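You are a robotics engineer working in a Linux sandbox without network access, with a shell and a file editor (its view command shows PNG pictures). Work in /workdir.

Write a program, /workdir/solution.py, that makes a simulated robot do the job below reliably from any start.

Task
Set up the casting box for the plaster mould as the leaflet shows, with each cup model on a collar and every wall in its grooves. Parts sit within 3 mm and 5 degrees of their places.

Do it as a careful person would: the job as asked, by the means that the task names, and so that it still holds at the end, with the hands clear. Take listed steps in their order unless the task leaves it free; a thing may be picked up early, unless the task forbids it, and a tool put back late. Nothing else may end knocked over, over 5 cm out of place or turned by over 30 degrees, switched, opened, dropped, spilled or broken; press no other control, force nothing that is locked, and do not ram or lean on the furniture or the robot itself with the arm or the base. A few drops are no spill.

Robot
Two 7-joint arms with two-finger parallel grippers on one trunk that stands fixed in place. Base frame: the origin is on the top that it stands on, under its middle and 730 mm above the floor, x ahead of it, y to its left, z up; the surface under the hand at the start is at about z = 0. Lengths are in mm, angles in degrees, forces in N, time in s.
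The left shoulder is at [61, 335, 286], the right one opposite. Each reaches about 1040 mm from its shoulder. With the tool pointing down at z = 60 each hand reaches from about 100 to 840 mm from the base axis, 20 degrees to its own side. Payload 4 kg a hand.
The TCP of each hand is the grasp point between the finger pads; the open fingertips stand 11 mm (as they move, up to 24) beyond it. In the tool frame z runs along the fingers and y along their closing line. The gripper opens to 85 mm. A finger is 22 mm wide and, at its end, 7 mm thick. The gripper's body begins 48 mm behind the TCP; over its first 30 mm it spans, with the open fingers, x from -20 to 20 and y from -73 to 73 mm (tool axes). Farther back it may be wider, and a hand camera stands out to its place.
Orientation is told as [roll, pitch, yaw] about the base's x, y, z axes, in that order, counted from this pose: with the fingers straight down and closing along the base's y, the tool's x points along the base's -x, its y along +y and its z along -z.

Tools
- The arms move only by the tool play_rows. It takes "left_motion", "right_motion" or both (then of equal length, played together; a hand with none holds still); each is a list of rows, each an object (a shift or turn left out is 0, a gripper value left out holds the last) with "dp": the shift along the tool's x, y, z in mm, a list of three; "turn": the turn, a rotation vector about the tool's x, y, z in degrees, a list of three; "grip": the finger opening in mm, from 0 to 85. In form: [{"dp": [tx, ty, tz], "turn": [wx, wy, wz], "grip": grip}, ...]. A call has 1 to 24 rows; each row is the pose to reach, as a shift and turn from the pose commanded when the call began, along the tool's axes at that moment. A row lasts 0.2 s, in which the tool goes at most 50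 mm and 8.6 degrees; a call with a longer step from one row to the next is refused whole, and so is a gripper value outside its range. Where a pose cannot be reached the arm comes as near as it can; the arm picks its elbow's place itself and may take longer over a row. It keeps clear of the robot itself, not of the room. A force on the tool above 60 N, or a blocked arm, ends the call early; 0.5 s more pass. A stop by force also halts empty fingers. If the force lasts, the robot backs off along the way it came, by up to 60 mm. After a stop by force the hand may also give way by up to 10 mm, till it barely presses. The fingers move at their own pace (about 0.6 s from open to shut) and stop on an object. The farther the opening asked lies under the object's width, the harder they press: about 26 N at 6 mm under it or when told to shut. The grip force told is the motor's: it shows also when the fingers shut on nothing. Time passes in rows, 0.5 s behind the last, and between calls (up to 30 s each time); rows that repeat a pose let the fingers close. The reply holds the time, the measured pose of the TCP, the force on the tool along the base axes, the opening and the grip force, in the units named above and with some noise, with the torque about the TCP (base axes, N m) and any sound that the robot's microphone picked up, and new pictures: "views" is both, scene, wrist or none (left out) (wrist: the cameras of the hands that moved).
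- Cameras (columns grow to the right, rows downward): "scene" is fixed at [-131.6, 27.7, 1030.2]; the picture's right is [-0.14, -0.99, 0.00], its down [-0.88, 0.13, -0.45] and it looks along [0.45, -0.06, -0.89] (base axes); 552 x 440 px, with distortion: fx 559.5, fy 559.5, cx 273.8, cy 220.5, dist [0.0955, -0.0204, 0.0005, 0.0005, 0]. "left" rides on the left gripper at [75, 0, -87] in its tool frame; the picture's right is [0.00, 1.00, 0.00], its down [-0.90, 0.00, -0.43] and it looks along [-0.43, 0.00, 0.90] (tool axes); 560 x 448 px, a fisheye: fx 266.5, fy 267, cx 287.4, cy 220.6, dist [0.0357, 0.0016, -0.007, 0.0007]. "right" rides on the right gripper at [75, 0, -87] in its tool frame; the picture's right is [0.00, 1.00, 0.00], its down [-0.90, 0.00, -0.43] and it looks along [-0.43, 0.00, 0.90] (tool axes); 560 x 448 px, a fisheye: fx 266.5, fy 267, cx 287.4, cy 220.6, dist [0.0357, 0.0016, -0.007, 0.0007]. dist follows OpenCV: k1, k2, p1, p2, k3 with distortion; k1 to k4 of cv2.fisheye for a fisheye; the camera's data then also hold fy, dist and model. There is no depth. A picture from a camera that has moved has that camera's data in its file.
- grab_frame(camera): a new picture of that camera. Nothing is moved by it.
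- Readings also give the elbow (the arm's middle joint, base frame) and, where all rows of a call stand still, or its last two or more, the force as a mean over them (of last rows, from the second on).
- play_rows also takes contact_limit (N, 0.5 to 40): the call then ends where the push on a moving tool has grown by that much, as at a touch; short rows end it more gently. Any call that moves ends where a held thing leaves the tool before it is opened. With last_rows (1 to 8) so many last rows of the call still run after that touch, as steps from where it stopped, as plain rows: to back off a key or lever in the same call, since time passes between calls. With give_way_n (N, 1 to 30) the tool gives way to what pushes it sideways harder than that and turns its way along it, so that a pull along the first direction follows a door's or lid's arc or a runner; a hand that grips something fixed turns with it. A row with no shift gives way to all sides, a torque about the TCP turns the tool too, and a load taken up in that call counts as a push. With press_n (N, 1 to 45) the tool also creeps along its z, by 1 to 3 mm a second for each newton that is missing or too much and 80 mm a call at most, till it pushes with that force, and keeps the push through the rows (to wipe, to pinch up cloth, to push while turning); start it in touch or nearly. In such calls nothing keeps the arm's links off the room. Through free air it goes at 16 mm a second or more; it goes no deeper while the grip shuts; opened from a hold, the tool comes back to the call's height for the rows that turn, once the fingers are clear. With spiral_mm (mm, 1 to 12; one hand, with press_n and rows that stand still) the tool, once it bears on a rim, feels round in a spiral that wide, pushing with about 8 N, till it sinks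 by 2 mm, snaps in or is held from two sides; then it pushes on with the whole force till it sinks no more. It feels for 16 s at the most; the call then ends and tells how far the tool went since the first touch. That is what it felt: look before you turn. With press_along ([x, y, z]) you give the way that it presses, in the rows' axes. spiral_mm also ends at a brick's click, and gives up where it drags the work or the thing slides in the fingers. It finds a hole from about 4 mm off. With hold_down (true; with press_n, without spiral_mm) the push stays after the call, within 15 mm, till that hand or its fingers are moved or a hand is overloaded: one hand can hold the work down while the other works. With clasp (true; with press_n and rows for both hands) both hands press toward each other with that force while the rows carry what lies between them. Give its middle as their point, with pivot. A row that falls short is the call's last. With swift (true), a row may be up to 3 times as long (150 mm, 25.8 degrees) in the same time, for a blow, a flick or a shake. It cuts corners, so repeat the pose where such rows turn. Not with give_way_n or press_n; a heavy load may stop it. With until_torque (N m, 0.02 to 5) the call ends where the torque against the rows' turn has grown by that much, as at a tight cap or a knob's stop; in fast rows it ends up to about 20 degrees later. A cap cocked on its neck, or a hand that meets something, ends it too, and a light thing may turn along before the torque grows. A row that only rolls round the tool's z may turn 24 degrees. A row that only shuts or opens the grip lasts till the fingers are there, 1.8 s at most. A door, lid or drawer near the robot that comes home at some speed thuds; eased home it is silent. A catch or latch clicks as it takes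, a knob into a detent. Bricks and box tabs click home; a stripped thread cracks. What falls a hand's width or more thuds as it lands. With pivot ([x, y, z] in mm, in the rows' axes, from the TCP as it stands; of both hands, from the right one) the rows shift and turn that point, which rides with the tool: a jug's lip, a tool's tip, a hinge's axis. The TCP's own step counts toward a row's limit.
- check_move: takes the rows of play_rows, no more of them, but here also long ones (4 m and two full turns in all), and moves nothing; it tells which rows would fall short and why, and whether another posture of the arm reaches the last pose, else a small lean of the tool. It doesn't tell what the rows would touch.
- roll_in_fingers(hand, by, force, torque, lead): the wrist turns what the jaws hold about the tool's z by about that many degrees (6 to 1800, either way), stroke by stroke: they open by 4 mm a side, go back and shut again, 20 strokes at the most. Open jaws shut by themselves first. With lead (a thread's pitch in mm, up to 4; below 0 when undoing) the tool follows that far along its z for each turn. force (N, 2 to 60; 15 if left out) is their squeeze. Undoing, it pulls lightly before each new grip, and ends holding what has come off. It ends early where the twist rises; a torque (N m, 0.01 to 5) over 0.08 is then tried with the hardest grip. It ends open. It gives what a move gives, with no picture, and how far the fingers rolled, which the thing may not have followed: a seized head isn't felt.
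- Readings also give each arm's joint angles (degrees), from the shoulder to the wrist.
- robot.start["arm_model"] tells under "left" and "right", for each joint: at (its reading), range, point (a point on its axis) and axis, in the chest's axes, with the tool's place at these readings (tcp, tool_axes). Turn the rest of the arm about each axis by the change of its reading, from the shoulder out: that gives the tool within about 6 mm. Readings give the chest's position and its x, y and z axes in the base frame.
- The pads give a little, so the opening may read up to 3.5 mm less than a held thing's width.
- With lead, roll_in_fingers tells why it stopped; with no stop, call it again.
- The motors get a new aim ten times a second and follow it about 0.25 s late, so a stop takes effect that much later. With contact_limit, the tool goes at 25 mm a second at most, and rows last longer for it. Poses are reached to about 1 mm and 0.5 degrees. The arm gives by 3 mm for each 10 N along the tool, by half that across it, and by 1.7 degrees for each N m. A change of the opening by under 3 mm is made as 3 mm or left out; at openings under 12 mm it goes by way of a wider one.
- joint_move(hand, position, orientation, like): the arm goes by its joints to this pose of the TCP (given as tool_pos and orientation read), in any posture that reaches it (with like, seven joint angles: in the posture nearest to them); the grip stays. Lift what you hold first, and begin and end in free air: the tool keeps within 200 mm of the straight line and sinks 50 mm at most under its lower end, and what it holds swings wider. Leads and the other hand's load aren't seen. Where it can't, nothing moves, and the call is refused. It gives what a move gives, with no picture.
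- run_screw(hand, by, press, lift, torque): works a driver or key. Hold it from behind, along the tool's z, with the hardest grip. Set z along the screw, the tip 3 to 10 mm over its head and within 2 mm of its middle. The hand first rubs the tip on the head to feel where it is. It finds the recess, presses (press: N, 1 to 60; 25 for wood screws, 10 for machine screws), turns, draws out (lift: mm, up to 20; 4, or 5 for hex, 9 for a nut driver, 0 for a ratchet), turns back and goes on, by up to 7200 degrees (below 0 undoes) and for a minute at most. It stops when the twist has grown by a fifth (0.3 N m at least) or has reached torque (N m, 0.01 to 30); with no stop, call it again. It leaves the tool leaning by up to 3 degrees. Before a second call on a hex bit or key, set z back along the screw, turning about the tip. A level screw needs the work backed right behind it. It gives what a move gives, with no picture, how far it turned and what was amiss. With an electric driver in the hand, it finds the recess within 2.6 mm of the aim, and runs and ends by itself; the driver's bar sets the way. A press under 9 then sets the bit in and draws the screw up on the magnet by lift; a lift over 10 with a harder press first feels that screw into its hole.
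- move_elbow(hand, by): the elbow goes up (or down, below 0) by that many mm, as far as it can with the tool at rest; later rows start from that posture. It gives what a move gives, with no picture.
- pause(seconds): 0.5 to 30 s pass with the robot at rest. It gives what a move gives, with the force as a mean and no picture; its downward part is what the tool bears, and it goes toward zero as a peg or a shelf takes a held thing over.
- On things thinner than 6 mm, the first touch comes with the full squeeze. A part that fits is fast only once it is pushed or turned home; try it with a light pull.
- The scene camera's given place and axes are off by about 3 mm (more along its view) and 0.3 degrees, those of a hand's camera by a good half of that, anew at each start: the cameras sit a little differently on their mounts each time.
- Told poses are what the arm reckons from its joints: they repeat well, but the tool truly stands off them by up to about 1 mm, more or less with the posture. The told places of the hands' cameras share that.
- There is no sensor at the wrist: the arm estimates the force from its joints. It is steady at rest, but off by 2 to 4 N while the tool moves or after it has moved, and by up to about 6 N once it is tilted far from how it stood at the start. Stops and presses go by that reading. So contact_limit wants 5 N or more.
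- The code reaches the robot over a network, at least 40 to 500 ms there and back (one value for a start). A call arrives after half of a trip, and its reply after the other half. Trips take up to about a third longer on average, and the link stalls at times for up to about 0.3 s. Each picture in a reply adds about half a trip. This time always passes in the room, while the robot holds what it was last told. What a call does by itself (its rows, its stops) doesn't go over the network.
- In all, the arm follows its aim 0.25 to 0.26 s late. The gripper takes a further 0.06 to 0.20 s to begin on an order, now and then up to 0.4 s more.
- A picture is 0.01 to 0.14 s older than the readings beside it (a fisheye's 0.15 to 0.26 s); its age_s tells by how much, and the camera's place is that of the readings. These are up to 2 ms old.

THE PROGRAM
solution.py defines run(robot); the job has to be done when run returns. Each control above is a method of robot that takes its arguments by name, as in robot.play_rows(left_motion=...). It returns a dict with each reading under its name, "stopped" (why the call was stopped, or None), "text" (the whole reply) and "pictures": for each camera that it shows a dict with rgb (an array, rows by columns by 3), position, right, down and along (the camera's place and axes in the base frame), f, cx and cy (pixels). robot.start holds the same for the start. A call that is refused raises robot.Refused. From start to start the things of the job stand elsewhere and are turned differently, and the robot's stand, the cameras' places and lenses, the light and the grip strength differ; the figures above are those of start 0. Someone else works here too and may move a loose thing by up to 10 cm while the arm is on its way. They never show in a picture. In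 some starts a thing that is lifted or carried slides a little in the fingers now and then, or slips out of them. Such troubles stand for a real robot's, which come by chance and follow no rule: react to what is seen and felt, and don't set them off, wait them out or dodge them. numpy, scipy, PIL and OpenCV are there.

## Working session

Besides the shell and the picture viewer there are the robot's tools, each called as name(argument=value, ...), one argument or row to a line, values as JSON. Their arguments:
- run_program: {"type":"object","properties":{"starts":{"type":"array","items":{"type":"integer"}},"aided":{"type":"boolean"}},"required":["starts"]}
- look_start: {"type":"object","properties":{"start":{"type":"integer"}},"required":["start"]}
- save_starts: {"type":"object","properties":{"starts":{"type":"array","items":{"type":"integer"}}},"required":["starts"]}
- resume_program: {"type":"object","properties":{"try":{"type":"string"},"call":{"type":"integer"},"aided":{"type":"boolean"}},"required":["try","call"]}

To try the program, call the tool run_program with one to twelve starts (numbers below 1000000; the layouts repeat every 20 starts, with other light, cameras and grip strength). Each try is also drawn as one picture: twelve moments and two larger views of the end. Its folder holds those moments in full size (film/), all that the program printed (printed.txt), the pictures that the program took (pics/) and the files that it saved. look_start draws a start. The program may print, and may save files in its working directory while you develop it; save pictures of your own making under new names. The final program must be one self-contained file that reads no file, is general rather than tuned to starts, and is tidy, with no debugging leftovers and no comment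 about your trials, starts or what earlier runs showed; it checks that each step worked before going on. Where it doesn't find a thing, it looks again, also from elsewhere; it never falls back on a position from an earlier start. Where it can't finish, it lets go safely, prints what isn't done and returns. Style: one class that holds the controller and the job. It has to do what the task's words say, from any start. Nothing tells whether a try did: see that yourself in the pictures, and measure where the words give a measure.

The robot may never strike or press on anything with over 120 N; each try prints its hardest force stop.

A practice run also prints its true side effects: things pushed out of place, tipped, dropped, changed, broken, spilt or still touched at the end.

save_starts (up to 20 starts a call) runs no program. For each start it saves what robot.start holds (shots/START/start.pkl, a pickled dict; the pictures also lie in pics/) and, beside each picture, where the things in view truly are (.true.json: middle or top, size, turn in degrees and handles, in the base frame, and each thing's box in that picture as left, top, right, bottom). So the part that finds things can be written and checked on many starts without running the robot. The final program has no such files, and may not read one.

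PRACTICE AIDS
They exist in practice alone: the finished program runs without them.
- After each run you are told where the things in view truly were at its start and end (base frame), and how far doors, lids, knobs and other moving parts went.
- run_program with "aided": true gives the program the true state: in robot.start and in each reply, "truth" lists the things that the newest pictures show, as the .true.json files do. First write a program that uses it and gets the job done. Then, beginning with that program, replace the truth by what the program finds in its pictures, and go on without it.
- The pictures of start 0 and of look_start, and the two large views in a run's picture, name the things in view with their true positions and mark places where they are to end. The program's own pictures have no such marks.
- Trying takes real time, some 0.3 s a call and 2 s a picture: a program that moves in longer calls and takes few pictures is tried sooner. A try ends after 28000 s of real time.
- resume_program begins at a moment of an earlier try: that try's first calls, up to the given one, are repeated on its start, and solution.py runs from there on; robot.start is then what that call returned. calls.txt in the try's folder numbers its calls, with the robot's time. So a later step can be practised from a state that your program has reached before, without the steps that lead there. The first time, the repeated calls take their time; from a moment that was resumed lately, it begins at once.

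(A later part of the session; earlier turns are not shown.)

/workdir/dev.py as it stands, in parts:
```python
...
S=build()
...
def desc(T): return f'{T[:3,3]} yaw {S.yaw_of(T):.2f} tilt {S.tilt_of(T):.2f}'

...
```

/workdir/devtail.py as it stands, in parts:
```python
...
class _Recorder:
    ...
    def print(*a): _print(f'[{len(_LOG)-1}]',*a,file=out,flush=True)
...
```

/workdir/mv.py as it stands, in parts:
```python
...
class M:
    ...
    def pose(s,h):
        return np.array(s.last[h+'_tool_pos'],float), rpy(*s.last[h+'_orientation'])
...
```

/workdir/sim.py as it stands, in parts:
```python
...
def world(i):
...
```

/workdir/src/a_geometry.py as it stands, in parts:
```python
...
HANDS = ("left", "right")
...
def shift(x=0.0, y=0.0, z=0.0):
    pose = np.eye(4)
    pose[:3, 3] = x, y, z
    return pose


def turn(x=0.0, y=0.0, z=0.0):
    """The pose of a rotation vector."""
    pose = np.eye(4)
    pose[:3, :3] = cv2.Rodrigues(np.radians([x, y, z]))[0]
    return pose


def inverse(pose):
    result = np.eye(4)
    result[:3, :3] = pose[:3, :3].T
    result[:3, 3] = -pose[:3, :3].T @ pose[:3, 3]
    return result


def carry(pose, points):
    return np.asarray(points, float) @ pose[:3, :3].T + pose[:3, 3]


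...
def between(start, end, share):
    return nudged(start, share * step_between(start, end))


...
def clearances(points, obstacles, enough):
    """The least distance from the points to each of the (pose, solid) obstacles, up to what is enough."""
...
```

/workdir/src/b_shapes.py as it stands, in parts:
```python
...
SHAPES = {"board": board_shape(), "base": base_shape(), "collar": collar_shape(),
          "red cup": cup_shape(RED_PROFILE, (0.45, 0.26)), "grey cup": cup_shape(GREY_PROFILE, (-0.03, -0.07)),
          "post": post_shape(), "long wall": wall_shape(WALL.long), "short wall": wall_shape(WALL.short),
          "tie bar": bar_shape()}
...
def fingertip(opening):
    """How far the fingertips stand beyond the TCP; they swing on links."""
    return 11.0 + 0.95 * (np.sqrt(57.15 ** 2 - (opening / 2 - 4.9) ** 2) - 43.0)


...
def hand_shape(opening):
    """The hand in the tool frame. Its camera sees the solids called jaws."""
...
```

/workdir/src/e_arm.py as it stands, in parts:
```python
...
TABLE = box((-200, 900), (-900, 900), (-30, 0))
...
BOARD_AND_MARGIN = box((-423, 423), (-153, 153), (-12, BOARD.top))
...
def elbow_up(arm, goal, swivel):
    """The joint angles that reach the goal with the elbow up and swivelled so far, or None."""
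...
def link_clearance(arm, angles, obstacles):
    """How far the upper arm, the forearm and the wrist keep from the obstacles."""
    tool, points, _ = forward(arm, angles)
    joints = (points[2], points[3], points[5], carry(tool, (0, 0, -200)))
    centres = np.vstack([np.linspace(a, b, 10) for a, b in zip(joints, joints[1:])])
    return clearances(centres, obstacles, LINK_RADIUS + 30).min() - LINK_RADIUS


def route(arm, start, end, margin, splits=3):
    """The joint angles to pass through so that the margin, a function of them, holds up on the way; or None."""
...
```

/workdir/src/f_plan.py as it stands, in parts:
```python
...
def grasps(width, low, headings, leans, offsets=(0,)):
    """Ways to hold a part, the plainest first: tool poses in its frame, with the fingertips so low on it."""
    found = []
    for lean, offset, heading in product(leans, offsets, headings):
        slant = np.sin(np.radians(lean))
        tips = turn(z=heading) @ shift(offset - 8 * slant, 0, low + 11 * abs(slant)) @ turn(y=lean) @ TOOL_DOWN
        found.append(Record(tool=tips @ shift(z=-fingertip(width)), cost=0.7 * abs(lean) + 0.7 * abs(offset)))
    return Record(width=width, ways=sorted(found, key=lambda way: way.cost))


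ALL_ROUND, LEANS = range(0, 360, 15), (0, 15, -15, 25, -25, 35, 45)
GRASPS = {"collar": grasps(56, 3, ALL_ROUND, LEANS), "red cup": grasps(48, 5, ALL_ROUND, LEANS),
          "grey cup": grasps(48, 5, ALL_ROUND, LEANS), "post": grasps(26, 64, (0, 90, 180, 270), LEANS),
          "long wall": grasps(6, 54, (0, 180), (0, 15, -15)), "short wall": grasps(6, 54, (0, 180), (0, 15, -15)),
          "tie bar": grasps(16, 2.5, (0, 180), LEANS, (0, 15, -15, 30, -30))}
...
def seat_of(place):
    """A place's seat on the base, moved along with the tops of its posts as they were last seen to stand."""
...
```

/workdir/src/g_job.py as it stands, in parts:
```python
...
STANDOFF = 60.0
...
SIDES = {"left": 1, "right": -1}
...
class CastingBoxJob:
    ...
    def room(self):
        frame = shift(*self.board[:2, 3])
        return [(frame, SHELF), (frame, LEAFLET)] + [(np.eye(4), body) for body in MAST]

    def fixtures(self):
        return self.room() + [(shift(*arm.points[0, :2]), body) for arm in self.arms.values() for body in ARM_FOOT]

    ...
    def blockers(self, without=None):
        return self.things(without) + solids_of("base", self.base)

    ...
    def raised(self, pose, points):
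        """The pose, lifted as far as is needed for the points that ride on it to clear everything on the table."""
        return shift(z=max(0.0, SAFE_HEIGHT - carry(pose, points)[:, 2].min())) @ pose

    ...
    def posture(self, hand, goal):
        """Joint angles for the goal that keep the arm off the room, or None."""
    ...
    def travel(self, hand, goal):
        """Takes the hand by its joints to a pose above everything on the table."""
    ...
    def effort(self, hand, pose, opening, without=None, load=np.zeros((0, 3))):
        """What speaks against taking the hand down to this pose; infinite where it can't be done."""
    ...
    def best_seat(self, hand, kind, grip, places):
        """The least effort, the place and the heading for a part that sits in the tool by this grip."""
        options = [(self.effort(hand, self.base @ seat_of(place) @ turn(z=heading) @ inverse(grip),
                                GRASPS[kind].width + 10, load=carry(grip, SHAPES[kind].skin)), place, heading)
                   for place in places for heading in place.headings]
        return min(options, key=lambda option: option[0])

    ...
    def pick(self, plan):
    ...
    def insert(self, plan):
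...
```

```bash
cd /workdir && cat src/g_job.py; cat devtail.py sim.py dev.py show.py mk.sh
```

```text
# ---------------------------------------------------------------- the job

SAFE_HEIGHT = 152.0
STANDOFF = 60.0
HOVER = 15.0
SIDES = {"left": 1, "right": -1}
LOOKOUTS = {"right": ((300, -170, -90), (300, -380, -90), (300, -380, 90)), "left": ((320, 250, 90), (320, 380, -90))}
SEARCH_ORDER = ("long wall", "short wall", "collar", "red cup", "tie bar", "post", "grey cup")


class CastingBoxJob:
    """Drives the two arms through the leaflet's steps. A RuntimeError stands for a step that has to be done anew."""

    def __init__(self, robot):
        self.robot = robot
        self.state = robot.start
        self.arms = {hand: make_arm(robot.start, hand) for hand in HANDS}
        self.aims = {hand: self.tool(hand) for hand in HANDS}
        self.mounts = {hand: np.eye(4) for hand in HANDS}
        self.steps = make_places()
        self.places = [place for step in self.steps for place in step]
        self.board = self.base = self.held = None
        self.parts, self.bays, self.parked = [], [], set()

    # ------------------------------------------------------------ readings

    def tool(self, hand):
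        pose = shift(*self.state[f"{hand}_tool_pos"])
        pose[:3, :3] = Rotation.from_euler("xyz", self.state[f"{hand}_orientation"], degrees=True).as_matrix()
        return pose @ TOOL_DOWN

    def opening(self, hand):
        return float(np.clip(self.state[f"{hand}_grip_width"], 0, 86))

    def view(self, hand):
        return make_view(self.state["pictures"][hand], self.tool(hand), self.opening(hand), self.mounts[hand])

    def is_holding(self, hand, kind):
        return -3.5 < self.opening(hand) - GRASPS[kind].width < 2.0

    # ------------------------------------------------------------ what stands in the way

    def room(self):
        frame = shift(*self.board[:2, 3])
        return [(frame, SHELF), (frame, LEAFLET)] + [(np.eye(4), body) for body in MAST]

    def fixtures(self):
        return self.room() + [(shift(*arm.points[0, :2]), body) for arm in self.arms.values() for body in ARM_FOOT]

    def things(self, without=None):
        return [solid for part in self.parts if part is not without for solid in solids_of(part.kind, part.pose)]

    def blockers(self, without=None):
        return self.things(without) + solids_of("base", self.base)

    def body(self, hand):
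        """Points on the hand and on what it holds, in the tool frame."""
        points = hand_shape(round(self.opening(hand))).skin
        if self.held and self.held.hand == hand:
            points = np.vstack([points, carry(self.held.grip, SHAPES[self.held.kind].skin)])
        return points

    # ------------------------------------------------------------ moves

    def play(self, hand, poses, grip=None, look=False, **options):
        """Plays rows through the poses, and tells whether all were played. Only a contact limit may end them."""
        rows = [{"dp": step[:3].tolist(), "turn": step[3:].tolist()}
                for step in (step_between(self.aims[hand], pose) for pose in poses + poses[-1:] * look)]
        if grip is not None:
            rows[0]["grip"] = float(np.clip(grip, 0, 85))
        self.state = self.robot.play_rows(**{f"{hand}_motion": rows}, views="wrist" if look else "none", **options)
        return self.arrived(hand, poses[-1], "contact_limit" in options)

    def arrived(self, hand, goal, may_stop=False):
        stopped = self.state["stopped"]
        short = np.linalg.norm(self.tool(hand)[:3, 3] - goal[:3, 3]) > 6
        self.aims[hand] = self.tool(hand) if stopped or short else goal
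        if self.held and self.held.hand == hand and not self.is_holding(hand, self.held.kind):
            raise RuntimeError(f"the {self.held.kind} has slipped out of the fingers")
        if (stopped or short) and not may_stop:
            raise RuntimeError(f"the {hand} hand fell short: {stopped or 'out of reach'}")
        return not (stopped or short)

    def slide(self, hand, goal, pace=30.0, **options):
        """Moves the hand straight to the goal, by about so many mm a row."""
        step = step_between(self.aims[hand], goal)
        count = int(min(22, max(np.linalg.norm(step[:3]) / pace, np.linalg.norm(step[3:]) / 5.0))) + 1
        return self.play(hand, [between(self.aims[hand], goal, (row + 1) / count) for row in range(count)], **options)

    def look(self, hand):
        self.slide(hand, self.aims[hand], look=True)
        return self.view(hand)

    def raised(self, pose, points):
        """The pose, lifted as far as is needed for the points that ride on it to clear everything on the table."""
        return shift(z=max(0.0, SAFE_HEIGHT - carry(pose, points)[:, 2].min())) @ pose

    def rise(self, hand):
        above = self.raised(self.aims[hand], self.body(hand))
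        if above[2, 3] > self.aims[hand][2, 3] + 3:
            self.slide(hand, above)

    def posture(self, hand, goal):
        """Joint angles for the goal that keep the arm off the room, or None."""
        for swivel in (0, 20, -20, 40, -40):
            angles = elbow_up(self.arms[hand], goal, swivel)
            if angles is None and swivel == 0:
                break
            if angles is not None and link_clearance(self.arms[hand], angles, self.room()) > 5:
                return angles
        return None

    def travel(self, hand, goal):
        """Takes the hand by its joints to a pose above everything on the table."""
        self.rise(hand)
        arm, body, room, fixtures = self.arms[hand], self.body(hand)[::3], self.room(), self.fixtures()

        def margin(angles):
            points = carry(forward(arm, angles)[0], body)
            return min(points[:, 2].min() - (SAFE_HEIGHT - 10), clearances(points, fixtures, 15).min() - 12,
                       link_clearance(arm, angles, room) - 5)

        end = self.posture(hand, goal)
        way = end is not None and route(arm, np.array(self.state[f"{hand}_joint angles"], float), end, margin)
        if not way:
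            raise RuntimeError(f"the {hand} hand finds no clear way")
        self.parked.discard(hand)
        for angles in way:
            pose = goal if angles is end else forward(arm, angles)[0]
            orientation = Rotation.from_matrix((pose @ TOOL_DOWN)[:3, :3]).as_euler("xyz", degrees=True)
            self.state = self.robot.joint_move(hand=hand, position=pose[:3, 3].tolist(),
                                               orientation=orientation.tolist(), like=angles.tolist())
            self.arrived(hand, pose)

    def park(self, hand):
        if hand not in self.parked:
            self.travel(hand, tool_pose(290, SIDES[hand] * 520, 190, SIDES[hand] * 100))
            self.parked.add(hand)

    def take_turn(self, hand):
        """Gets the other hand out of this one's way."""
        self.park(HANDS[1 - HANDS.index(hand)])

    def look_from(self, hand, x, y, yaw, height=200):
        self.take_turn(hand)
        poses = [tool_pose(x, y, height, yaw + extra) for extra in (0, 25, -25)]
        self.travel(hand, next((pose for pose in poses if self.posture(hand, pose) is not None), poses[0]))
        return self.look(hand)

    def look_at_base(self, hand, yaw):
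        return self.look_from(hand, max(self.base[0, 3], 230), self.base[1, 3], yaw, 175)

    # ------------------------------------------------------------ keeping track of the parts

    def set_base(self, pose):
        self.base = pose
        for part in self.parts:
            if part.seat is not None:
                part.pose = pose @ part.seat

    def track_base(self, view, blockers=()):
        """Fits the base to one picture, and tells whether it was there."""
        sights = [sight(view, self.things() + list(blockers))]
        found = fit("base", self.base, sights, (3, 3, 1, 0.5, 0.5, 2), (4, 4, 0, 0, 0, 2))
        print("   base", step_between(self.base, found.pose), round(found.support, 2), found.count)
        if found.support > CONVINCING and found.count > 60:
            self.set_base(found.pose)
            return True
        return False

    def missing(self, kind):
        return sum(place.kind == kind for place in self.places) - sum(part.kind == kind for part in self.parts)

    def refit(self, part, views, search=6):
        """Fits a loose part anew near its last pose; None where the views don't show that place."""
        return identify(part.kind, stances(part.kind, part.pose, self.board), views, self.blockers(part), search)

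    def update(self, views):
        """Checks the loose parts against new pictures, and searches these for the parts that are missing."""
        for part in [part for part in self.parts if part.seat is None]:
            found = self.refit(part, views)
            if found and found.support < CONVINCING:
                self.parts = [other for other in self.parts if other is not part]
            elif found:
                part.pose = found.pose
        for kind in filter(self.missing, SEARCH_ORDER):
            for pose in discover(kind, self.missing(kind), views, self.board, self.blockers() + self.bays):
                self.parts.append(Record(kind=kind, pose=pose, seat=None))
                self.bays += [(pose, HOLDER_BAY)] * ("wall" in kind)

    def survey(self):
        """Finds the board and the base, calibrates the cameras, and finds all parts."""
        NOTE("survey")
        views = [self.view(hand) for hand in HANDS]
        for view in views:
            calibrate([view])
        self.board = proposals("board", views, 0.0, True, 1, np.arange(84, 96.1, 0.75))[0]
        self.base = discover("base", 1, views, self.board, [])[0]
        for hand in HANDS:
            self.slide(hand, shift(x=-70) @ self.aims[hand])
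            self.slide(hand, shift(z=215 - self.aims[hand][2, 3]) @ self.aims[hand])
        views = []
        for hand in HANDS:
            spots = LOOKOUTS[hand]
            own = [self.look_at_base(hand, spots[0][2]), *[self.look_from(hand, *spot) for spot in spots],
                   self.look_at_base(hand, spots[-1][2])]
            ends = [own[0], own[-1]]
            found = identify("base", stances("base", self.base, self.board), ends, [], 6)
            self.base = found.pose
            calibrate(ends, self.base)
            views += own
        self.board = fit("board", self.board, [sight(view, self.blockers()) for view in views],
                         (5, 5, 0.1, 0.02, 0.02, 1), (4, 4, 0, 0, 0, 0)).pose
        self.update(views)
        print("missing", {k: self.missing(k) for k in SEARCH_ORDER if self.missing(k)})

    # ------------------------------------------------------------ planning

    def effort(self, hand, pose, opening, without=None, load=np.zeros((0, 3))):
        """What speaks against taking the hand down to this pose; infinite where it can't be done."""
        skin = hand_shape(round(opening)).skin
        above = self.raised(pose @ shift(z=-STANDOFF), skin)
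        lifted = self.raised(pose, np.vstack([skin, load]))
        points = np.vstack([carry(between(pose, end, share), skin) for end, share in
                            ((above, 0), (pose @ shift(z=-STANDOFF), 0.3), (pose @ shift(z=-STANDOFF), 1),
                             (lifted, 0.2), (lifted, 0.5), (lifted, 1))])
        gaps = clearances(points, self.blockers(without) + self.bays + self.fixtures(), 14)
        floor = clearances(points[:len(skin)], [(np.eye(4), TABLE), (self.board, BOARD_AND_MARGIN)], 2)
        if min(gaps.min(), floor.min()) < 1.5:
            return np.inf
        postures = [self.posture(hand, goal) for goal in (pose, above, lifted)]
        if any(angles is None for angles in postures):
            return np.inf
        strain = max(max(0, abs(angles[6]) - 130) * 0.4 + max(0, angles[3] - 132) for angles in postures)
        return 1.5 * (14 - gaps).sum() + strain

    def best_seat(self, hand, kind, grip, places):
        """The least effort, the place and the heading for a part that sits in the tool by this grip."""
        options = [(self.effort(hand, self.base @ seat_of(place) @ turn(z=heading) @ inverse(grip),
                                GRASPS[kind].width + 10, load=carry(grip, SHAPES[kind].skin)), place, heading)
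                   for place in places for heading in place.headings]
        return min(options, key=lambda option: option[0])

    def plan(self, part, places):
        """Chooses the hand, the grasp and the place for a part."""
        width, picks = GRASPS[part.kind].width, []
        for hand, way in ((hand, way) for way in GRASPS[part.kind].ways for hand in HANDS):
            cost = way.cost + 0.25 * max(0.0, -SIDES[hand] * part.pose[1, 3]) + 10 * (hand in self.parked)
            if len(picks) < 3 or cost < picks[2][0]:
                cost += self.effort(hand, part.pose @ way.tool, width + 16,
                                    load=carry(inverse(way.tool), SHAPES[part.kind].skin))
                picks = sorted(picks + [(cost, hand, way)] * (cost < np.inf), key=lambda pick: pick[0])
        plans = []
        for cost, hand, way in picks:
            if not plans or cost < min(plan.cost for plan in plans) and SHAPES[part.kind].period:
                effort, place, heading = self.best_seat(hand, part.kind, inverse(way.tool), places)
                if effort < np.inf:
                    plans.append(Record(cost=cost + effort, part=part, hand=hand, grasp=way.tool, place=place,
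                                        heading=heading))
        return min(plans, key=lambda plan: plan.cost, default=None)

    # ------------------------------------------------------------ one part

    def check_part(self, hand, part, search):
        """Fits the part to the newest picture, and tells by how much it was off."""
        found = self.refit(part, [self.view(hand)], search)
        print("   part", found and (step_between(part.pose, found.pose), round(found.support, 2), found.count))
        if not found or found.support < CONVINCING - 0.1:
            raise RuntimeError(f"the {part.kind} is not where it was")
        if not SHAPES[part.kind].period:
            found.pose = found.pose @ turn(z=yaw_of(inverse(found.pose) @ part.pose))
        step, part.pose = step_between(part.pose, found.pose), found.pose
        return np.linalg.norm(step[:3]), np.linalg.norm(step[3:])

    def pick(self, plan):
        hand, part, width = plan.hand, plan.part, GRASPS[plan.part.kind].width
        NOTE("approach " + part.kind)
        self.take_turn(hand)
        standoff = plan.grasp @ shift(z=-STANDOFF)
        self.travel(hand, self.raised(part.pose @ standoff, hand_shape(width + 16).skin))
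        self.slide(hand, part.pose @ standoff, grip=width + 16, look=True)
        distance, angle = self.check_part(hand, part, 10)
        if distance > 5 or angle > 8:
            raise RuntimeError(f"the {part.kind} has moved")
        self.slide(hand, part.pose @ plan.grasp @ shift(z=15 - STANDOFF), 8)
        if not self.slide(hand, part.pose @ plan.grasp, 5, contact_limit=10, look=True):
            raise RuntimeError(f"the fingers met something at the {part.kind}")
        distance, angle = self.check_part(hand, part, 4)
        if distance > 4 or angle > 8:
            raise RuntimeError(f"the {part.kind} has moved")
        if np.linalg.norm(step_between(self.tool(hand), part.pose @ plan.grasp)[:3]) > 1.5:
            self.slide(hand, part.pose @ plan.grasp, 3)
        grip = inverse(self.tool(hand)) @ part.pose
        NOTE("grip " + part.kind)
        self.slide(hand, self.aims[hand], grip=width - 12)
        print("   grip", step_between(inverse(plan.grasp), grip), self.opening(hand))
        if not self.is_holding(hand, part.kind):
            raise RuntimeError(f"the fingers missed the {part.kind}")
        self.parts = [other for other in self.parts if other is not part]
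        self.held = Record(kind=part.kind, hand=hand, grip=squared(grip, inverse(plan.grasp)), origin=part.pose)
        self.slide(hand, shift(z=25) @ self.aims[hand], 8)

    def track_held(self, view):
        """Fits the held part to the picture: it can shift along the pads and turn between them."""
        held = self.held
        pivot = inverse(held.grip) @ shift(z=fingertip(GRASPS[held.kind].width) - 10)
        found = fit(held.kind, held.grip, [sight(view, frame=view.tool)], (2, 0.3, 0.5, 0.1, 0.3, 0.1),
                    (2, 0, 0, 0, 0, 0), pivot)
        print("   held", step_between(held.grip @ pivot, found.pose @ pivot), round(found.support, 2), found.count)
        held.grip = found.pose

    def insert(self, plan):
        hand, place, held = plan.hand, plan.place, self.held

        def tool_at(height):
            return self.base @ seat_of(place) @ turn(z=plan.heading) @ shift(z=height) @ inverse(held.grip)

        def offset():
            return step_between(self.base @ seat_of(place) @ turn(z=plan.heading), self.tool(hand) @ held.grip)

        NOTE("carry " + held.kind)
        self.travel(hand, self.raised(tool_at(place.entry + HOVER), self.body(hand)))
        for _ in range(3):
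            NOTE("hover " + held.kind)
            self.slide(hand, tool_at(place.entry + HOVER), look=True)
            view = self.view(hand)
            self.track_held(view)
            if not self.track_base(view, solids_of(held.kind, view.tool @ held.grip)):
                raise RuntimeError("the base is not where it was")
            NOTE("lower " + held.kind)
            self.slide(hand, tool_at(place.entry + HOVER - 5), 3)
            self.slide(hand, tool_at(place.entry + 3), 3)
            before = offset()
            heights = [*np.linspace(place.entry + 1.5, place.entry - 4.5, 5),
                       *np.linspace(place.entry - 4.5, -1.0, int(min(18, place.entry / 2.5)) + 1)[1:]]
            free = self.play(hand, [tool_at(height) for height in heights], contact_limit=8)
            print("   lower", before, offset(), free, self.state[f"{hand}_wrist_force"])
            if offset()[2] < 2.5:
                return
            self.slide(hand, shift(z=place.entry + HOVER - offset()[2]) @ self.aims[hand], 8)
        raise RuntimeError(f"the {held.kind} doesn't go home")

    def release(self, plan):
        hand, held = plan.hand, self.held
        NOTE("release " + held.kind)
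        pose, self.held = self.tool(hand) @ held.grip, None
        self.slide(hand, self.aims[hand], grip=GRASPS[held.kind].width + 10)
        plan.place.part = Record(kind=held.kind, pose=pose, seat=inverse(self.base) @ pose)
        self.parts.append(plan.place.part)
        self.slide(hand, self.aims[hand] @ shift(z=-STANDOFF), 15)
        self.slide(hand, self.aims[hand], grip=85, look=True)
        self.inspect(self.view(hand), [plan.place])

    def inspect(self, view, places):
        self.track_base(view)
        for place in places:
            part = place.part
            found = fit(part.kind, part.seat, [sight(view, self.blockers(part), self.base)], (2, 2, 1, 0.5, 0.5, 2),
                        (2, 2, 0, 0, 0, 0))
            print("   seat", part.kind, step_between(place.seat, found.pose), round(found.support, 2), found.count)
            if found.support > CONVINCING:
                part.seat, part.pose = found.pose, self.base @ found.pose

    def run(self):
        self.survey()
        for step in self.steps:
            while any(place.part is None for place in step):
                places = [place for place in step if place.part is None]
                if places[0].kind == "post":
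                    places = [min(places, key=lambda place: board_edge(self.board, carry(self.base, place.seat[:3, 3])[:2])[0])]
                plans = [self.plan(part, [place for place in places if place.kind == part.kind]) for part in self.parts
                         if part.seat is None and any(place.kind == part.kind for place in places)]
                plan = min(filter(None, plans), key=lambda plan: plan.cost)
                print(plan.part.kind, plan.hand, plan.part.pose[:3, 3], "lean", round(180 - tilt_of(plan.grasp)), "cost", round(plan.cost), self.state["time"])
                self.pick(plan)
                self.insert(plan)
                self.release(plan)
            if step[0].kind in ("post", "long wall", "short wall", "tie bar"):
                NOTE("inspect")
                self.inspect(self.look_at_base(plan.hand, yaw_of(self.aims[plan.hand] @ TOOL_DOWN)),
                             [place for place in self.places if place.part and (place.kind == "post" or step[0].kind == "tie bar")])
        for hand in HANDS:
            self.park(hand)


def run(robot):
    CastingBoxJob(robot).run()


import pickle as _pickle, time as _time, traceback as _tb
_LOG=[]; _TAG=['']
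def NOTE(tag): _TAG[0]=tag
class _Recorder:
    def __init__(s,robot):
        s._r=robot; s.start=robot.start; s.Refused=robot.Refused; _LOG.append(dict(robot.start,tag='start',call=('start',{})))
    def __getattr__(s,name):
        def call(**kw):
            try: r=getattr(s._r,name)(**kw)
            except s.Refused as e:
                _LOG.append(dict(pictures={},refused=str(e),tag=_TAG[0],call=(name,kw))); raise
            _LOG.append(dict(r,tag=_TAG[0],call=(name,kw))); return r
        return call
_run=run
def run(robot):
    np.set_printoptions(precision=2,suppress=True,linewidth=200)
    t,c=_time.time(),_time.process_time()
    global print
    out=open('log.txt','w'); import builtins; _print=builtins.print
    def print(*a): _print(f'[{len(_LOG)-1}]',*a,file=out,flush=True)
    try: _run(_Recorder(robot))
    except Exception as e: _tb.print_exc(file=out); _print('FAILED',len(_LOG)-1,_TAG[0],repr(e)[:200])
    finally:
        out.close(); _pickle.dump(_LOG,open('log.pkl','wb'))
        _print('real',round(_time.time()-t),'cpu',round(_time.process_time()-c),'calls',len(_LOG),'pics',sum(len(l.get('pictures',{})) for l in _LOG))
# dry run of the planner with a perfect robot and true poses
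from dev import *
import time,types
S.NOTE=lambda t:None
def world(i):
    s=pickle.load(open(f'shots/{i}/start.pkl','rb')); J=S.CastingBoxJob(types.SimpleNamespace(start=s)); T=truth(i)
    lw=truths(i,'long wall'); J.board=at(max(t['centre'][0] for t in lw)-75,lw[0]['centre'][1]-290,0,90)
    b=truths(i,'base')[0]; J.base=at(*b['centre'][:2],11.5,b['yaw'])
    for k in S.SEARCH_ORDER:
        for t in truths(i,k):
            P=at(*t['centre'][:2],t['foot_top_z'][0],t['yaw'])
            if t['tilt']>3:
                r=28 if k=='collar' else 24; P=at(*t['centre'][:2],r*np.sin(np.radians(t['tilt'])),180)@S.turn(y=t['tilt']); P[0,3]+=t['size'][2]/2*np.sin(np.radians(t['tilt']))
            J.parts.append(S.Record(kind=k,pose=P,seat=None))
            if 'wall' in k: J.bays.append((P,S.HOLDER_BAY))
    return J
if __name__=='__main__':
  for i in map(int,sys.argv[1:]):
    J=world(i); t0=time.time(); out=[]
    for step in J.steps:
        while any(p.part is None for p in step):
            places=[p for p in step if p.part is None]
            if places[0].kind=='post': places=[min(places,key=lambda p:S.board_edge(J.board,S.carry(J.base,p.seat[:3,3])[:2])[0])]
            plans=[J.plan(part,[p for p in places if p.kind==part.kind]) for part in J.parts if part.seat is None and any(p.kind==part.kind for p in places)]
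            pl=min(filter(None,plans),key=lambda p:p.cost,default=None)
            if pl is None: out.append('NONE '+places[0].kind); break
            out.append('%s%s%d/%d'%(pl.part.kind[:2],pl.hand[0].upper(),180.5-S.tilt_of(pl.grasp),pl.cost))
            pl.part.seat=pl.place.seat; pl.part.pose=J.base@pl.place.seat; pl.place.part=pl.part
        else: continue
        break
    print(i,*out,round(time.time()-t0))
import sys,pickle,glob,importlib.util,numpy as np,cv2
from cam import sheet,save,truth
np.set_printoptions(precision=2,suppress=True,linewidth=160)
def build(parts='abcdefgh'):
    src=''.join(open(f).read() for f in sorted(glob.glob('/workdir/src/*.py')) if f.split('/')[-1][0] in parts)
    import types; m=types.ModuleType('sol'); exec(compile(src,'sol','exec'),m.__dict__); return m
S=build()
def toolpose(l,h):
    T=np.eye(4); T[:3,:3]=S.Rotation.from_euler('xyz',l[h+'_orientation'],degrees=True).as_matrix(); T=T@S.TOOL_DOWN; T[:3,3]=l[h+'_tool_pos']; return T
def views(d,mounts=None):
    mounts=mounts or {h:np.eye(4) for h in S.HANDS}; out=[]
    for l in pickle.load(open(d+'/log.pkl','rb')):
        for h,p in l.get('pictures',{}).items():
            if h=='scene': continue
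            v=S.make_view(p,toolpose(l,h),l[h+'_grip_width'],mounts[h]); v.hand=h; v.rgb=p['rgb']; v.tag=l.get('tag',''); v.l=l; out.append(v)
    return out
def overlay(v,items,z=3,pad=20,jaws=False,crop=True,gain=1):
    im=cv2.resize(np.clip(v.rgb*gain,0,255).astype(np.uint8),None,fx=z,fy=z,interpolation=cv2.INTER_CUBIC); allp=[]
    for kind,pose,bl in items:
        e=S.find_edges(v,S.SHAPES[kind],pose,S.sight(v,bl)[2],3)
        if not len(e.points): continue
        px=S.project(v,e.points)[0]; ag=S.matches(e.offsets,e.weights,np.zeros(len(px)),1.0)[1]; allp.append(px)
        for p,a in zip(px,ag): cv2.circle(im,tuple(np.round(((p+.5)*z-.5)*8).astype(int)),8,(0,255,0) if a>0.4 else (255,0,255),-1,cv2.LINE_AA,3)
    if jaws:
        uv=np.stack(np.meshgrid(np.arange(0,560,1.),np.arange(0,448,1.)),-1).reshape(-1,2)
        a=(uv-v.centre)/v.focal; td=np.linalg.norm(a,axis=1)+1e-9; t=td.copy()
        for _ in range(9): t=td/np.polyval([*v.lens[::-1],1.0],t*t)
        P=S.carry(S.camera_of(v),300*np.column_stack([a/td[:,None]*np.sin(t)[:,None],np.cos(t)]))
        m=(~S.unblocked(v,P,S.sight(v)[2],0)).reshape(448,560).astype(np.uint8)
        cs,_=cv2.findContours(m,cv2.RETR_LIST,cv2.CHAIN_APPROX_NONE); cv2.drawContours(im,[c*z+z//2 for c in cs],-1,(0,255,255),1)
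    if crop and allp:
        p=np.vstack(allp); lo=np.maximum(p.min(0)-pad,0).astype(int)*z; hi=(p.max(0)+pad).astype(int)*z; im=im[lo[1]:hi[1],lo[0]:hi[0]]
    return im
def at(x,y,z,yaw=0): return S.shift(x,y,z)@S.turn(z=yaw)
def desc(T): return f'{T[:3,3]} yaw {S.yaw_of(T):.2f} tilt {S.tilt_of(T):.2f}'

def startviews(i):
    s=pickle.load(open(f'/workdir/shots/{i}/start.pkl','rb')); out=[]
    for h in S.HANDS:
        v=S.make_view(s['pictures'][h],toolpose(s,h),85,np.eye(4)); v.rgb=s['pictures'][h]['rgb']; out.append(v)
    return out

NAME={'base':'casting base','collar':'model collar','red cup':'cup model','grey cup':'cup model','post':'corner post','long wall':'long wall','short wall':'short wall','tie bar':'tie bar'}
def truths(i,kind): return [t for t in truth(i%20) if t['name']==NAME[kind] and (kind[-3:]!='cup' or (t['size'][2]>45)==(kind=='red cup'))]
from dev import *
d=sys.argv[1]; L=pickle.load(open(glob.glob(f'runs/{d}')[0]+'/log.pkl','rb'))
a,b=(int(sys.argv[2]),int(sys.argv[3])) if len(sys.argv)>3 else (None,None)
n=0
for i,l in enumerate(L):
    name,kw=l['call']; h=kw.get('hand') or ('left' if 'left_motion' in kw else 'right')
    extra=[x for x in l.get('text','').split('\n') if not x.startswith(("hardest","stops so","left_",'right_','chest','time','left j','right j'))]+([l['refused']] if 'refused' in l else [])
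    if i and ((a is None and extra) or (a is not None and a<=i<=b)):
        n+=1
        if a is None and n>6: break
        print(i,l["tag"],name[:5],h[0],*([l['time'],l[h+'_tool_pos'],l[h+'_orientation'],'F',l[h+'_wrist_force'],'g',l[h+'_grip_width'],[int(x) for x in l[h+'_joint angles']]] if 'time' in l else []),'pic' if l.get('pictures') else '',' '.join(extra)[:260])
#!/bin/bash
cd /workdir; cat src/*.py devtail.py > solution.py; python -c "import ast;ast.parse(open('solution.py').read())" && wc -l solution.py
```

```bash
cd /workdir && python - <<'E'
import re
p='src/g_job.py'; s=open(p).read()
s=s.replace("""                picks = sorted(picks + [(cost, hand, way)] * (cost < np.inf), key=lambda pick: pick[0])
""","""                if cost < np.inf:
                    picks = sorted(picks + [(cost, hand, way)], key=lambda pick: pick[0])
""")
open(p,'w').write(s)
E
(timeout 500 python sim.py 0 1 2 3 4 5 6 7 8 9 > /tmp/a.txt 2>&1 &  timeout 500 python sim.py 10 11 12 13 14 15 16 17 18 19 > /tmp/b.txt 2>&1; wait); cat /tmp/a.txt /tmp/b.txt
```

```text
10 coR0/21 coR25/40 grR0/24 reL25/126 poR0/9 poR0/9 poR35/51 poR15/27 loL0/9 loR15/95 shL0/14 shR0/85 tiR0/18 tiL0/18 54
11 coR15/32 coR35/78 grR0/18 reR15/55 poR25/30 poR35/39 poR0/9 poR0/9 loL0/9 loR15/95 shL0/14 shR0/85 tiL25/53 tiR35/116 63
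12 coR15/35 coR15/41 grR0/19 reL25/126 poR0/9 poR25/30 poR0/9 poR15/22 loL0/9 loR15/95 shL0/15 shR0/84 tiL25/35 tiR45/96 43
13 coR0/28 coR15/32 grR15/29 reR25/44 poR0/9 poR0/9 poR15/25 poR15/24 loL0/9 NONE long wall 35
14 coR0/21 coR15/38 reR15/29 grR15/68 poR0/9 poR0/9 poR15/19 poR15/29 loL0/9 NONE long wall 37
15 coR0/31 coR25/49 grR15/29 NONE red cup 38
16 coR15/40 coR25/39 grR0/22 reR15/29 poR0/9 poR0/9 poR35/52 poR15/30 loL0/9 loR0/60 shL0/9 shL0/18 tiL0/18 tiR0/18 47
17 coR15/41 coR25/46 grR0/19 reR45/77 poR0/9 poL15/89 poR0/9 poR15/28 loL0/9 loR15/92 shL0/13 shL15/29 tiL0/18 tiR15/50 54
18 coR15/38 coR35/67 grR0/18 reR0/27 poL0/50 poR0/9 poR0/9 poR15/23 loL0/9 loR15/99 shL0/15 shR0/88 tiR0/18 tiL0/20 50
19 coR15/35 coL15/147 grR0/28 reR25/46 poR0/9 poR0/9 poR15/27 poR15/22 loL0/9 loR15/95 shL0/14 shR0/85 tiL25/35 tiR25/88 62
```

```bash
cd /workdir && cat /tmp/a.txt; cat > t13.py <<'E'
from sim import *
i=int(sys.argv[1]); J=world(i)
for step in J.steps[:3]:
    for p in step:
        part=next(q for q in J.parts if q.kind==p.kind and q.seat is None); part.seat=p.seat; part.pose=J.base@p.seat; p.part=part
print(desc(J.base))
for part in J.parts:
    if 'wall' in part.kind:
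        print(part.kind,desc(part.pose))
        for way in S.GRASPS[part.kind].ways[:2]:
            for hand in S.HANDS:
                t=time.time()
                print(hand,round(J.effort(hand,part.pose@way.tool,22,load=S.carry(S.inverse(way.tool),S.SHAPES[part.kind].skin)),1),[round(J.effort(hand,J.base@p.seat@S.turn(z=h)@way.tool,16,load=S.carry(S.inverse(way.tool),S.SHAPES[part.kind].skin)),1) for p in J.places if p.kind==part.kind for h in (0,180)],round(time.time()-t,2))
E
python t13.py 13
```

```text
[268.   43.   11.5] yaw 23.00 tilt 0.00
long wall [435. 355.  24.] yaw -90.00 tilt 0.00
left inf [np.float64(0.0), np.float64(0.0), np.float64(0.0), np.float64(0.0)] 0.19
right inf [np.float64(7.7), np.float64(0.0), np.float64(2.6), np.float64(0.0)] 0.18
left inf [np.float64(0.0), np.float64(0.0), np.float64(0.0), np.float64(0.0)] 0.17
right inf [np.float64(0.0), np.float64(7.7), np.float64(0.0), np.float64(2.6)] 0.18
long wall [375. 355.  24.] yaw -90.00 tilt 0.00
left 9.0 [np.float64(0.0), np.float64(0.0), np.float64(0.0), np.float64(0.0)] 0.16
right inf [np.float64(7.7), np.float64(0.0), np.float64(2.6), np.float64(0.0)] 0.18
left 9.0 [np.float64(0.0), np.float64(0.0), np.float64(0.0), np.float64(0.0)] 0.16
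right inf [np.float64(0.0), np.float64(7.7), np.float64(0.0), np.float64(2.6)] 0.18
short wall [315. 355.  24.] yaw -90.00 tilt 0.00
left 14.2 [np.float64(0.0), np.float64(9.1), np.float64(0.0), inf] 0.14
right inf [np.float64(0.0), np.float64(0.0), np.float64(2.9), np.float64(0.0)] 0.18
left 14.2 [np.float64(9.1), np.float64(0.0), inf, np.float64(0.0)] 0.14
right inf [np.float64(0.0), np.float64(0.0), np.float64(0.0), np.float64(2.9)] 0.18
short wall [255. 355.  24.] yaw -90.00 tilt 0.00
left inf [np.float64(0.0), np.float64(9.1), np.float64(0.0), inf] 0.14
right inf [np.float64(0.0), np.float64(0.0), np.float64(2.9), np.float64(0.0)] 0.17
left inf [np.float64(9.1), np.float64(0.0), inf, np.float64(0.0)] 0.14
right inf [np.float64(0.0), np.float64(0.0), np.float64(0.0), np.float64(2.9)] 0.17
```

```bash
cd /workdir && cat > t13.py <<'E'
from sim import *
i=int(sys.argv[1]); J=world(i)
for part in J.parts:
    if 'wall' in part.kind:
        print(part.kind,desc(part.pose))
        for way in S.GRASPS[part.kind].ways[:2]:
            hand='left'; pose=part.pose@way.tool; skin=S.hand_shape(22).skin; load=S.carry(S.inverse(way.tool),S.SHAPES[part.kind].skin)
            above=J.raised(pose@S.shift(z=-60),skin); lifted=J.raised(pose,np.vstack([skin,load]))
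            for g in (pose,above,lifted):
                a=S.elbow_up(J.arms[hand],g,0)
                print('  ',g[:3,3],a, a is not None and round(S.link_clearance(J.arms[hand],a,J.room())))
print(J.arms['left'].limits, J.arms['left'].points)
E
python t13.py 13
```

```text
long wall [435. 355.  24.] yaw -90.00 tilt 0.00
   [435.   355.   102.41] [ -4.02  26.36   0.   116.65   0.01  36.99 -85.97] 30
   [435.   355.   176.13] [ -4.    18.43   0.   110.99   0.    50.59 -85.99] 6
   [435.   355.   230.41] [ -4.02  14.03   0.   105.34   0.    60.62 -85.97] -14
   [435.   355.   102.41] [ -4.01  26.36   0.   116.65   0.01  36.99  94.02] 30
   [435.   355.   176.13] [ -3.99  18.43   0.   110.98   0.    50.59  94.  ] 6
   [435.   355.   230.41] [ -4.01  14.04   0.   105.34   0.    60.62  94.02] -14
long wall [375. 355.  24.] yaw -90.00 tilt 0.00
   [375.   355.   102.41] [ -4.79  20.94   0.   127.27   0.01  31.79 -85.2 ] 30
   [375.   355.   176.13] [ -4.79  11.57   0.   120.94   0.    47.48 -85.21] 30
   [375.   355.   230.41] [ -4.79   6.51   0.   114.92   0.    58.57 -85.2 ] 15
   [375.   355.   102.41] [ -4.78  20.94   0.   127.27   0.01  31.79  94.79] 30
   [375.   355.   176.13] [ -4.78  11.58   0.   120.94   0.    47.48  94.78] 30
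   [375.   355.   230.41] [ -4.78   6.52   0.   114.91   0.    58.57  94.78] 15
short wall [315. 355.  24.] yaw -90.00 tilt 0.00
   [315.   355.   102.41] [ -5.91  15.5    0.   137.25   0.01  27.25 -84.09] 30
   [315.   355.   176.13] [ -5.91   4.32   0.   130.05   0.    45.63 -84.09] 30
   [315.   355.   230.41] [ -5.91  -1.39   0.   123.39   0.    57.99 -84.09] 30
   [315.   355.   102.41] [ -5.89  15.5    0.   137.24   0.01  27.25  95.9 ] 30
   [315.   355.   176.13] [ -5.89   4.32   0.   130.05   0.    45.63  95.9 ] 30
   [315.   355.   230.41] [ -5.89  -1.39   0.   123.39   0.    57.99  95.9 ] 30
short wall [255. 355.  24.] yaw -90.00 tilt 0.00
   [255.   355.   102.41] None False
   [255.   355.   176.13] [ -7.71  -3.78   0.   138.21   0.    45.56 -82.29] 30
   [255.   355.   230.41] [ -7.71 -10.09   0.   130.73   0.    59.35 -82.29] 30
   [255.   355.   102.41] None False
   [255.   355.   176.13] [ -7.69  -3.77   0.   138.21   0.    45.56  97.69] 30
   [255.   355.   230.41] [ -7.69 -10.08   0.   130.73   0.    59.35  97.7 ] 30
[[-175.  175.]
 [-126.  126.]
 [-175.  175.]
 [   2.  145.]
 [-175.  175.]
 [-117.  117.]
 [-175.  175.]] [[ 59.9 330.  157.6]
 [ 61.9 335.  285.9]
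 [ 64.3 340.9 496.3]
 [ 61.4 335.3 706.7]
 [237.5 232.5 663.2]
 [328.5 183.  641. ]
 [328.5 183.  473.6]]
```

```bash
cd /workdir && python - <<'E'
p='src/g_job.py'; s=open(p).read()
a=s.index("    def posture(self, hand, goal):"); b=s.index("    def travel(self")
s=s[:a]+'''    def postures(self, hand, goals):
        """Joint angles for each of the goals, all with the same swivel, that keep the arm off the room; or None."""
        arm, room = self.arms[hand], self.room()
        for swivel in SWIVELS:
            found = []
            for goal in goals:
                angles = elbow_up(arm, goal, swivel)
                if angles is None and swivel == 0:
                    return None
                if angles is None or link_clearance(arm, angles, room) < 5:
                    break
                found.append(angles)
            else:
                return found
        return None

'''+s[b:]
s=s.replace('''    def travel(self, hand, goal):
        """Takes the hand by its joints to a pose above everything on the table."""''','''    def travel(self, hand, goal, onward=()):
        """Takes the hand by its joints to a pose above everything on the table, from which it can slide onward."""''')
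s=s.replace('''        end = self.posture(hand, goal)
        way = end is not None and route(arm, np.array(self.state[f"{hand}_joint angles"], float), end, margin)
''','''        ends = self.postures(hand, [goal, *onward])
        way = ends and route(arm, np.array(self.state[f"{hand}_joint angles"], float), ends[0], margin)
''').replace("goal if angles is end else","goal if angles is ends[0] else")
s=s.replace("if self.posture(hand, pose) is not None), poses[0]","if self.postures(hand, [pose])), poses[0]")
a=s.index("    def effort(self"); b=s.index("    def best_seat")
s=s[:a]+'''    def stations(self, pose, opening, load):
        """The poses that the hand passes on its way down to this one, empty, and up again with its load."""
        skin, standoff = hand_shape(round(opening)).skin, pose @ shift(z=-STANDOFF)
        return [self.raised(standoff, skin), standoff, pose, self.raised(pose, np.vstack([skin, load]))]

    def effort(self, hand, pose, opening, load, limit):
        """What speaks against taking the hand down to this pose; infinite where that comes to the limit."""
        skin = hand_shape(round(opening)).skin
        above, standoff, _, lifted = self.stations(pose, opening, load)
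        if clearances(carry(pose, skin), [(np.eye(4), TABLE), (self.board, BOARD_AND_MARGIN)], 2).min() < 1.5:
            return np.inf
        obstacles, gaps = self.blockers() + self.bays + self.fixtures(), 14.0
        for passed in (pose, between(pose, standoff, 0.3), standoff, between(pose, lifted, 0.2),
                       between(pose, lifted, 0.5)):
            gaps = np.minimum(gaps, clearances(carry(passed, skin), obstacles, 14))
            if gaps.min() < 1.5 or 1.5 * (14 - gaps).sum() > limit:
                return np.inf
        postures = self.postures(hand, [pose, lifted, above])
        if not postures:
            return np.inf
        strain = max(0.4 * max(0, abs(angles[6]) - 130) + max(0, angles[3] - 134) + 0.2 * abs(angles[2]) +
                     max(0, 40 - angles[3]) for angles in postures)
        return 1.5 * (14 - gaps).sum() + strain

'''+s[b:]
a=s.index("    def best_seat"); b=s.index("    # ------------------------------------------------------------ one part")
s=s[:a]+'''    def best_seat(self, hand, kind, grip, places, limit=np.inf):
        """The least effort, the place and the heading for a part that sits in the tool by this grip."""
        best, load = (np.inf, None, None), carry(grip, SHAPES[kind].skin)
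        for place in places:
            for heading in place.headings:
                if best[0] > 2:
                    pose = self.base @ seat_of(place) @ turn(z=heading) @ inverse(grip)
                    effort = self.effort(hand, pose, GRASPS[kind].width + 10, load, min(limit, best[0]))
                    best = (effort, place, heading) if effort < best[0] else best
        return best

    def plan(self, places):
        """Chooses one of the loose parts for these places, the hand, the grasp and the place; None if there is none."""
        options = [(way.cost + 0.25 * max(0.0, -SIDES[hand] * part.pose[1, 3]) + 10 * (hand in self.parked), part, hand, way)
                   for part in self.parts if part.seat is None and part.kind in [place.kind for place in places]
                   for way in GRASPS[part.kind].ways for hand in HANDS]
        best, seats = Record(cost=np.inf), {}
        for cost, part, hand, way in sorted(options, key=lambda option: option[0]):
            form, grip = SHAPES[part.kind], inverse(way.tool)
            key = (part.kind, hand, way.lean, way.offset, way.heading * bool(form.period))
            if cost + seats.get(key, (0,))[0] < best.cost - 3:
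                cost += self.effort(hand, part.pose @ way.tool, GRASPS[part.kind].width + 16, carry(grip, form.skin),
                                    best.cost - cost)
                if cost < best.cost - 3:
                    if key not in seats:
                        seats[key] = self.best_seat(hand, part.kind, grip, [p for p in places if p.kind == part.kind])
                    if cost + seats[key][0] < best.cost:
                        best = Record(cost=cost + seats[key][0], part=part, hand=hand, grasp=way.tool)
        return best if best.cost < np.inf else None

'''+s[b:]
s=s.replace("SEARCH_ORDER = (","SWIVELS = (0, 20, -20, 40, -40, 60, -60)\nSEARCH_ORDER = (")
open(p,'w').write(s)
p='src/f_plan.py'; s=open(p).read()
s=s.replace("found.append(Record(tool=tips @ shift(z=-fingertip(width)), cost=0.7 * abs(lean) + 0.7 * abs(offset)))",
"""found.append(Record(tool=tips @ shift(z=-fingertip(width)), cost=0.7 * abs(lean) + 0.7 * abs(offset),
                            lean=lean, offset=offset, heading=heading))""")
s=s.replace('"long wall": grasps(6, 54, (0, 180), (0, 15, -15)), "short wall": grasps(6, 54, (0, 180), (0, 15, -15)),','"long wall": grasps(6, 54, (0, 180), LEANS), "short wall": grasps(6, 54, (0, 180), LEANS),')
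s=s.replace("(0, 15, -15, 25, -25, 35, 45)","(0, 15, -15, 25, -25, 35, -35, 45, 55)")
open(p,'w').write(s)
p='sim.py'; s=open(p).read()
s=s.replace("""            plans=[J.plan(part,[p for p in places if p.kind==part.kind]) for part in J.parts if part.seat is None and any(p.kind==part.kind for p in places)]
            pl=min(filter(None,plans),key=lambda p:p.cost,default=None)
""","""            pl=J.plan(places)
""").replace("            pl.part.seat=pl","            pl.place=J.best_seat(pl.hand,pl.part.kind,S.inverse(pl.grasp),[p for p in places if p.kind==pl.part.kind])[1]\n            pl.part.seat=pl").replace("round(time.time()-t0))","round(time.time()-t0),flush=True)")
open(p,'w').write(s)
E
python - <<'E'
import sys; sys.path.insert(0,'/workdir')
from dev import *
print(len(S.hand_shape(40).skin), {k:len(v.skin) for k,v in S.SHAPES.items()})
E
(timeout 500 python sim.py 0 1 2 3 4 5 6 7 8 9 > /tmp/a.txt 2>&1 &  timeout 500 python sim.py 10 11 12 13 14 15 16 17 18 19 > /tmp/b.txt 2>&1; wait); cat /tmp/a.txt /tmp/b.txt
```

```text
3636 {'board': 1178, 'base': 2044, 'collar': 386, 'red cup': 614, 'grey cup': 522, 'post': 628, 'long wall': 1484, 'short wall': 914, 'tie bar': 614}
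0 coR15/41 coR35/51 grR0/19 reR15/29 poR0/9 poR0/10 poR15/31 poR15/23 loL0/9 loL25/30 shL0/10 shL15/24 tiL0/22 tiR15/37 19
1 coR15/33 coR15/69 grR0/18 reR35/44 poR0/9 poR0/9 poR15/31 poR35/58 loL0/9 loL25/30 shL0/10 shL15/24 tiL0/22 tiR0/30 17
2 coR0/23 coR35/46 grR0/24 reR25/36 poR0/13 poR0/17 poR15/24 poR15/19 loL0/9 loL25/30 shL0/12 shL35/71 tiR0/30 tiL0/49 19
3 coR0/29 coR35/69 grR0/22 reR35/50 poR0/14 poR0/14 poR35/45 poR15/36 loL0/9 loL25/34 shL0/14 shL15/22 tiR0/26 tiL0/26 24
4 coR15/35 coR35/47 grR0/18 reR15/36 poR0/9 poR15/19 poR15/26 poR15/29 loL0/9 loL35/37 shL0/13 shL25/37 tiL0/22 tiR0/36 19
5 coR0/31 coR15/59 grR0/18 reR35/44 poR0/9 poR0/21 poR15/19 poR15/29 loL0/9 loL25/34 shL0/12 shL25/34 tiL0/30 tiR0/36 18
6 coR15/32 coR25/43 grR15/29 reL15/100 poR0/9 poR0/10 poR15/21 poR15/36 loL0/10 loL25/38 shL15/27 shL35/72 tiL0/22 tiR0/26 24
7 coR15/35 coR25/42 grR0/18 reR15/29 poR0/9 poR0/9 poR15/31 poR35/58 loL0/9 loL25/30 shL0/10 shL15/24 tiL0/18 tiR15/39 27
8 coR15/33 coR0/33 grR0/18 reR25/43 poR0/9 poR0/9 poR15/25 poR15/30 loL0/9 loL35/33 shL0/12 shL25/34 tiL0/18 tiR0/26 23
9 coR15/35 coR25/41 grR0/23 reR35/44 poR0/9 poR0/9 poR15/25 poR15/28 loL0/9 loL25/34 shL0/12 shL25/34 tiL0/22 tiR0/26 20
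10 coR0/25 coR25/39 grR0/22 reR35/44 poR0/9 poR0/9 poR35/33 poR15/28 loL0/9 loL25/34 shL0/12 shL25/34 tiL0/22 tiR0/26 21
11 coR15/32 coR35/54 grR0/18 reR35/51 poR25/26 poR15/19 poR15/27 poR15/19 loL0/9 loL25/34 shL0/12 shL25/38 tiL0/57 tiR35/112 22
12 coR15/33 coR25/41 grR0/19 reR35/44 poR0/17 poR0/21 poR15/27 poR15/20 loL0/9 loL25/34 shL0/13 shL25/40 tiL25/43 tiR35/99 22
13 coR0/26 coR15/32 grR15/29 reR25/42 poR0/17 poR0/9 poR15/23 poR15/24 loL0/9 loL25/33 shL0/12 shL25/34 tiL0/29 tiL0/30 24
14 coR0/21 coR15/36 reR15/29 grR0/55 poR0/9 poR0/9 poR15/19 poR15/33 loL0/9 loL25/30 shL0/10 shL15/24 tiL0/22 tiL0/26 15
15 coR0/29 coR35/46 grR15/29 NONE red cup 16
16 coR15/38 coR15/38 grR0/22 reR15/29 poR0/9 poR0/9 poR35/33 poR15/30 loL0/9 loL25/31 shL0/9 shL0/16 tiR0/22 tiL0/26 24
17 coR15/41 coR25/44 grR0/19 reR45/75 poR0/9 poR15/21 poR15/23 poR15/29 loL0/9 loL25/30 shL0/11 shL15/27 tiL0/22 tiR25/58 31
18 coR15/38 coR35/53 grR0/18 reR0/25 poR0/21 poR0/9 poR15/26 poR15/23 loL0/9 loL25/34 shL0/13 shL25/36 tiR0/22 tiL0/26 24
19 coR15/35 coR35/53 grR15/29 reR25/44 poR0/13 poR0/17 poR15/27 poR15/20 loL0/9 loL25/34 shL0/12 shL25/40 tiL25/43 tiR35/87 28
```

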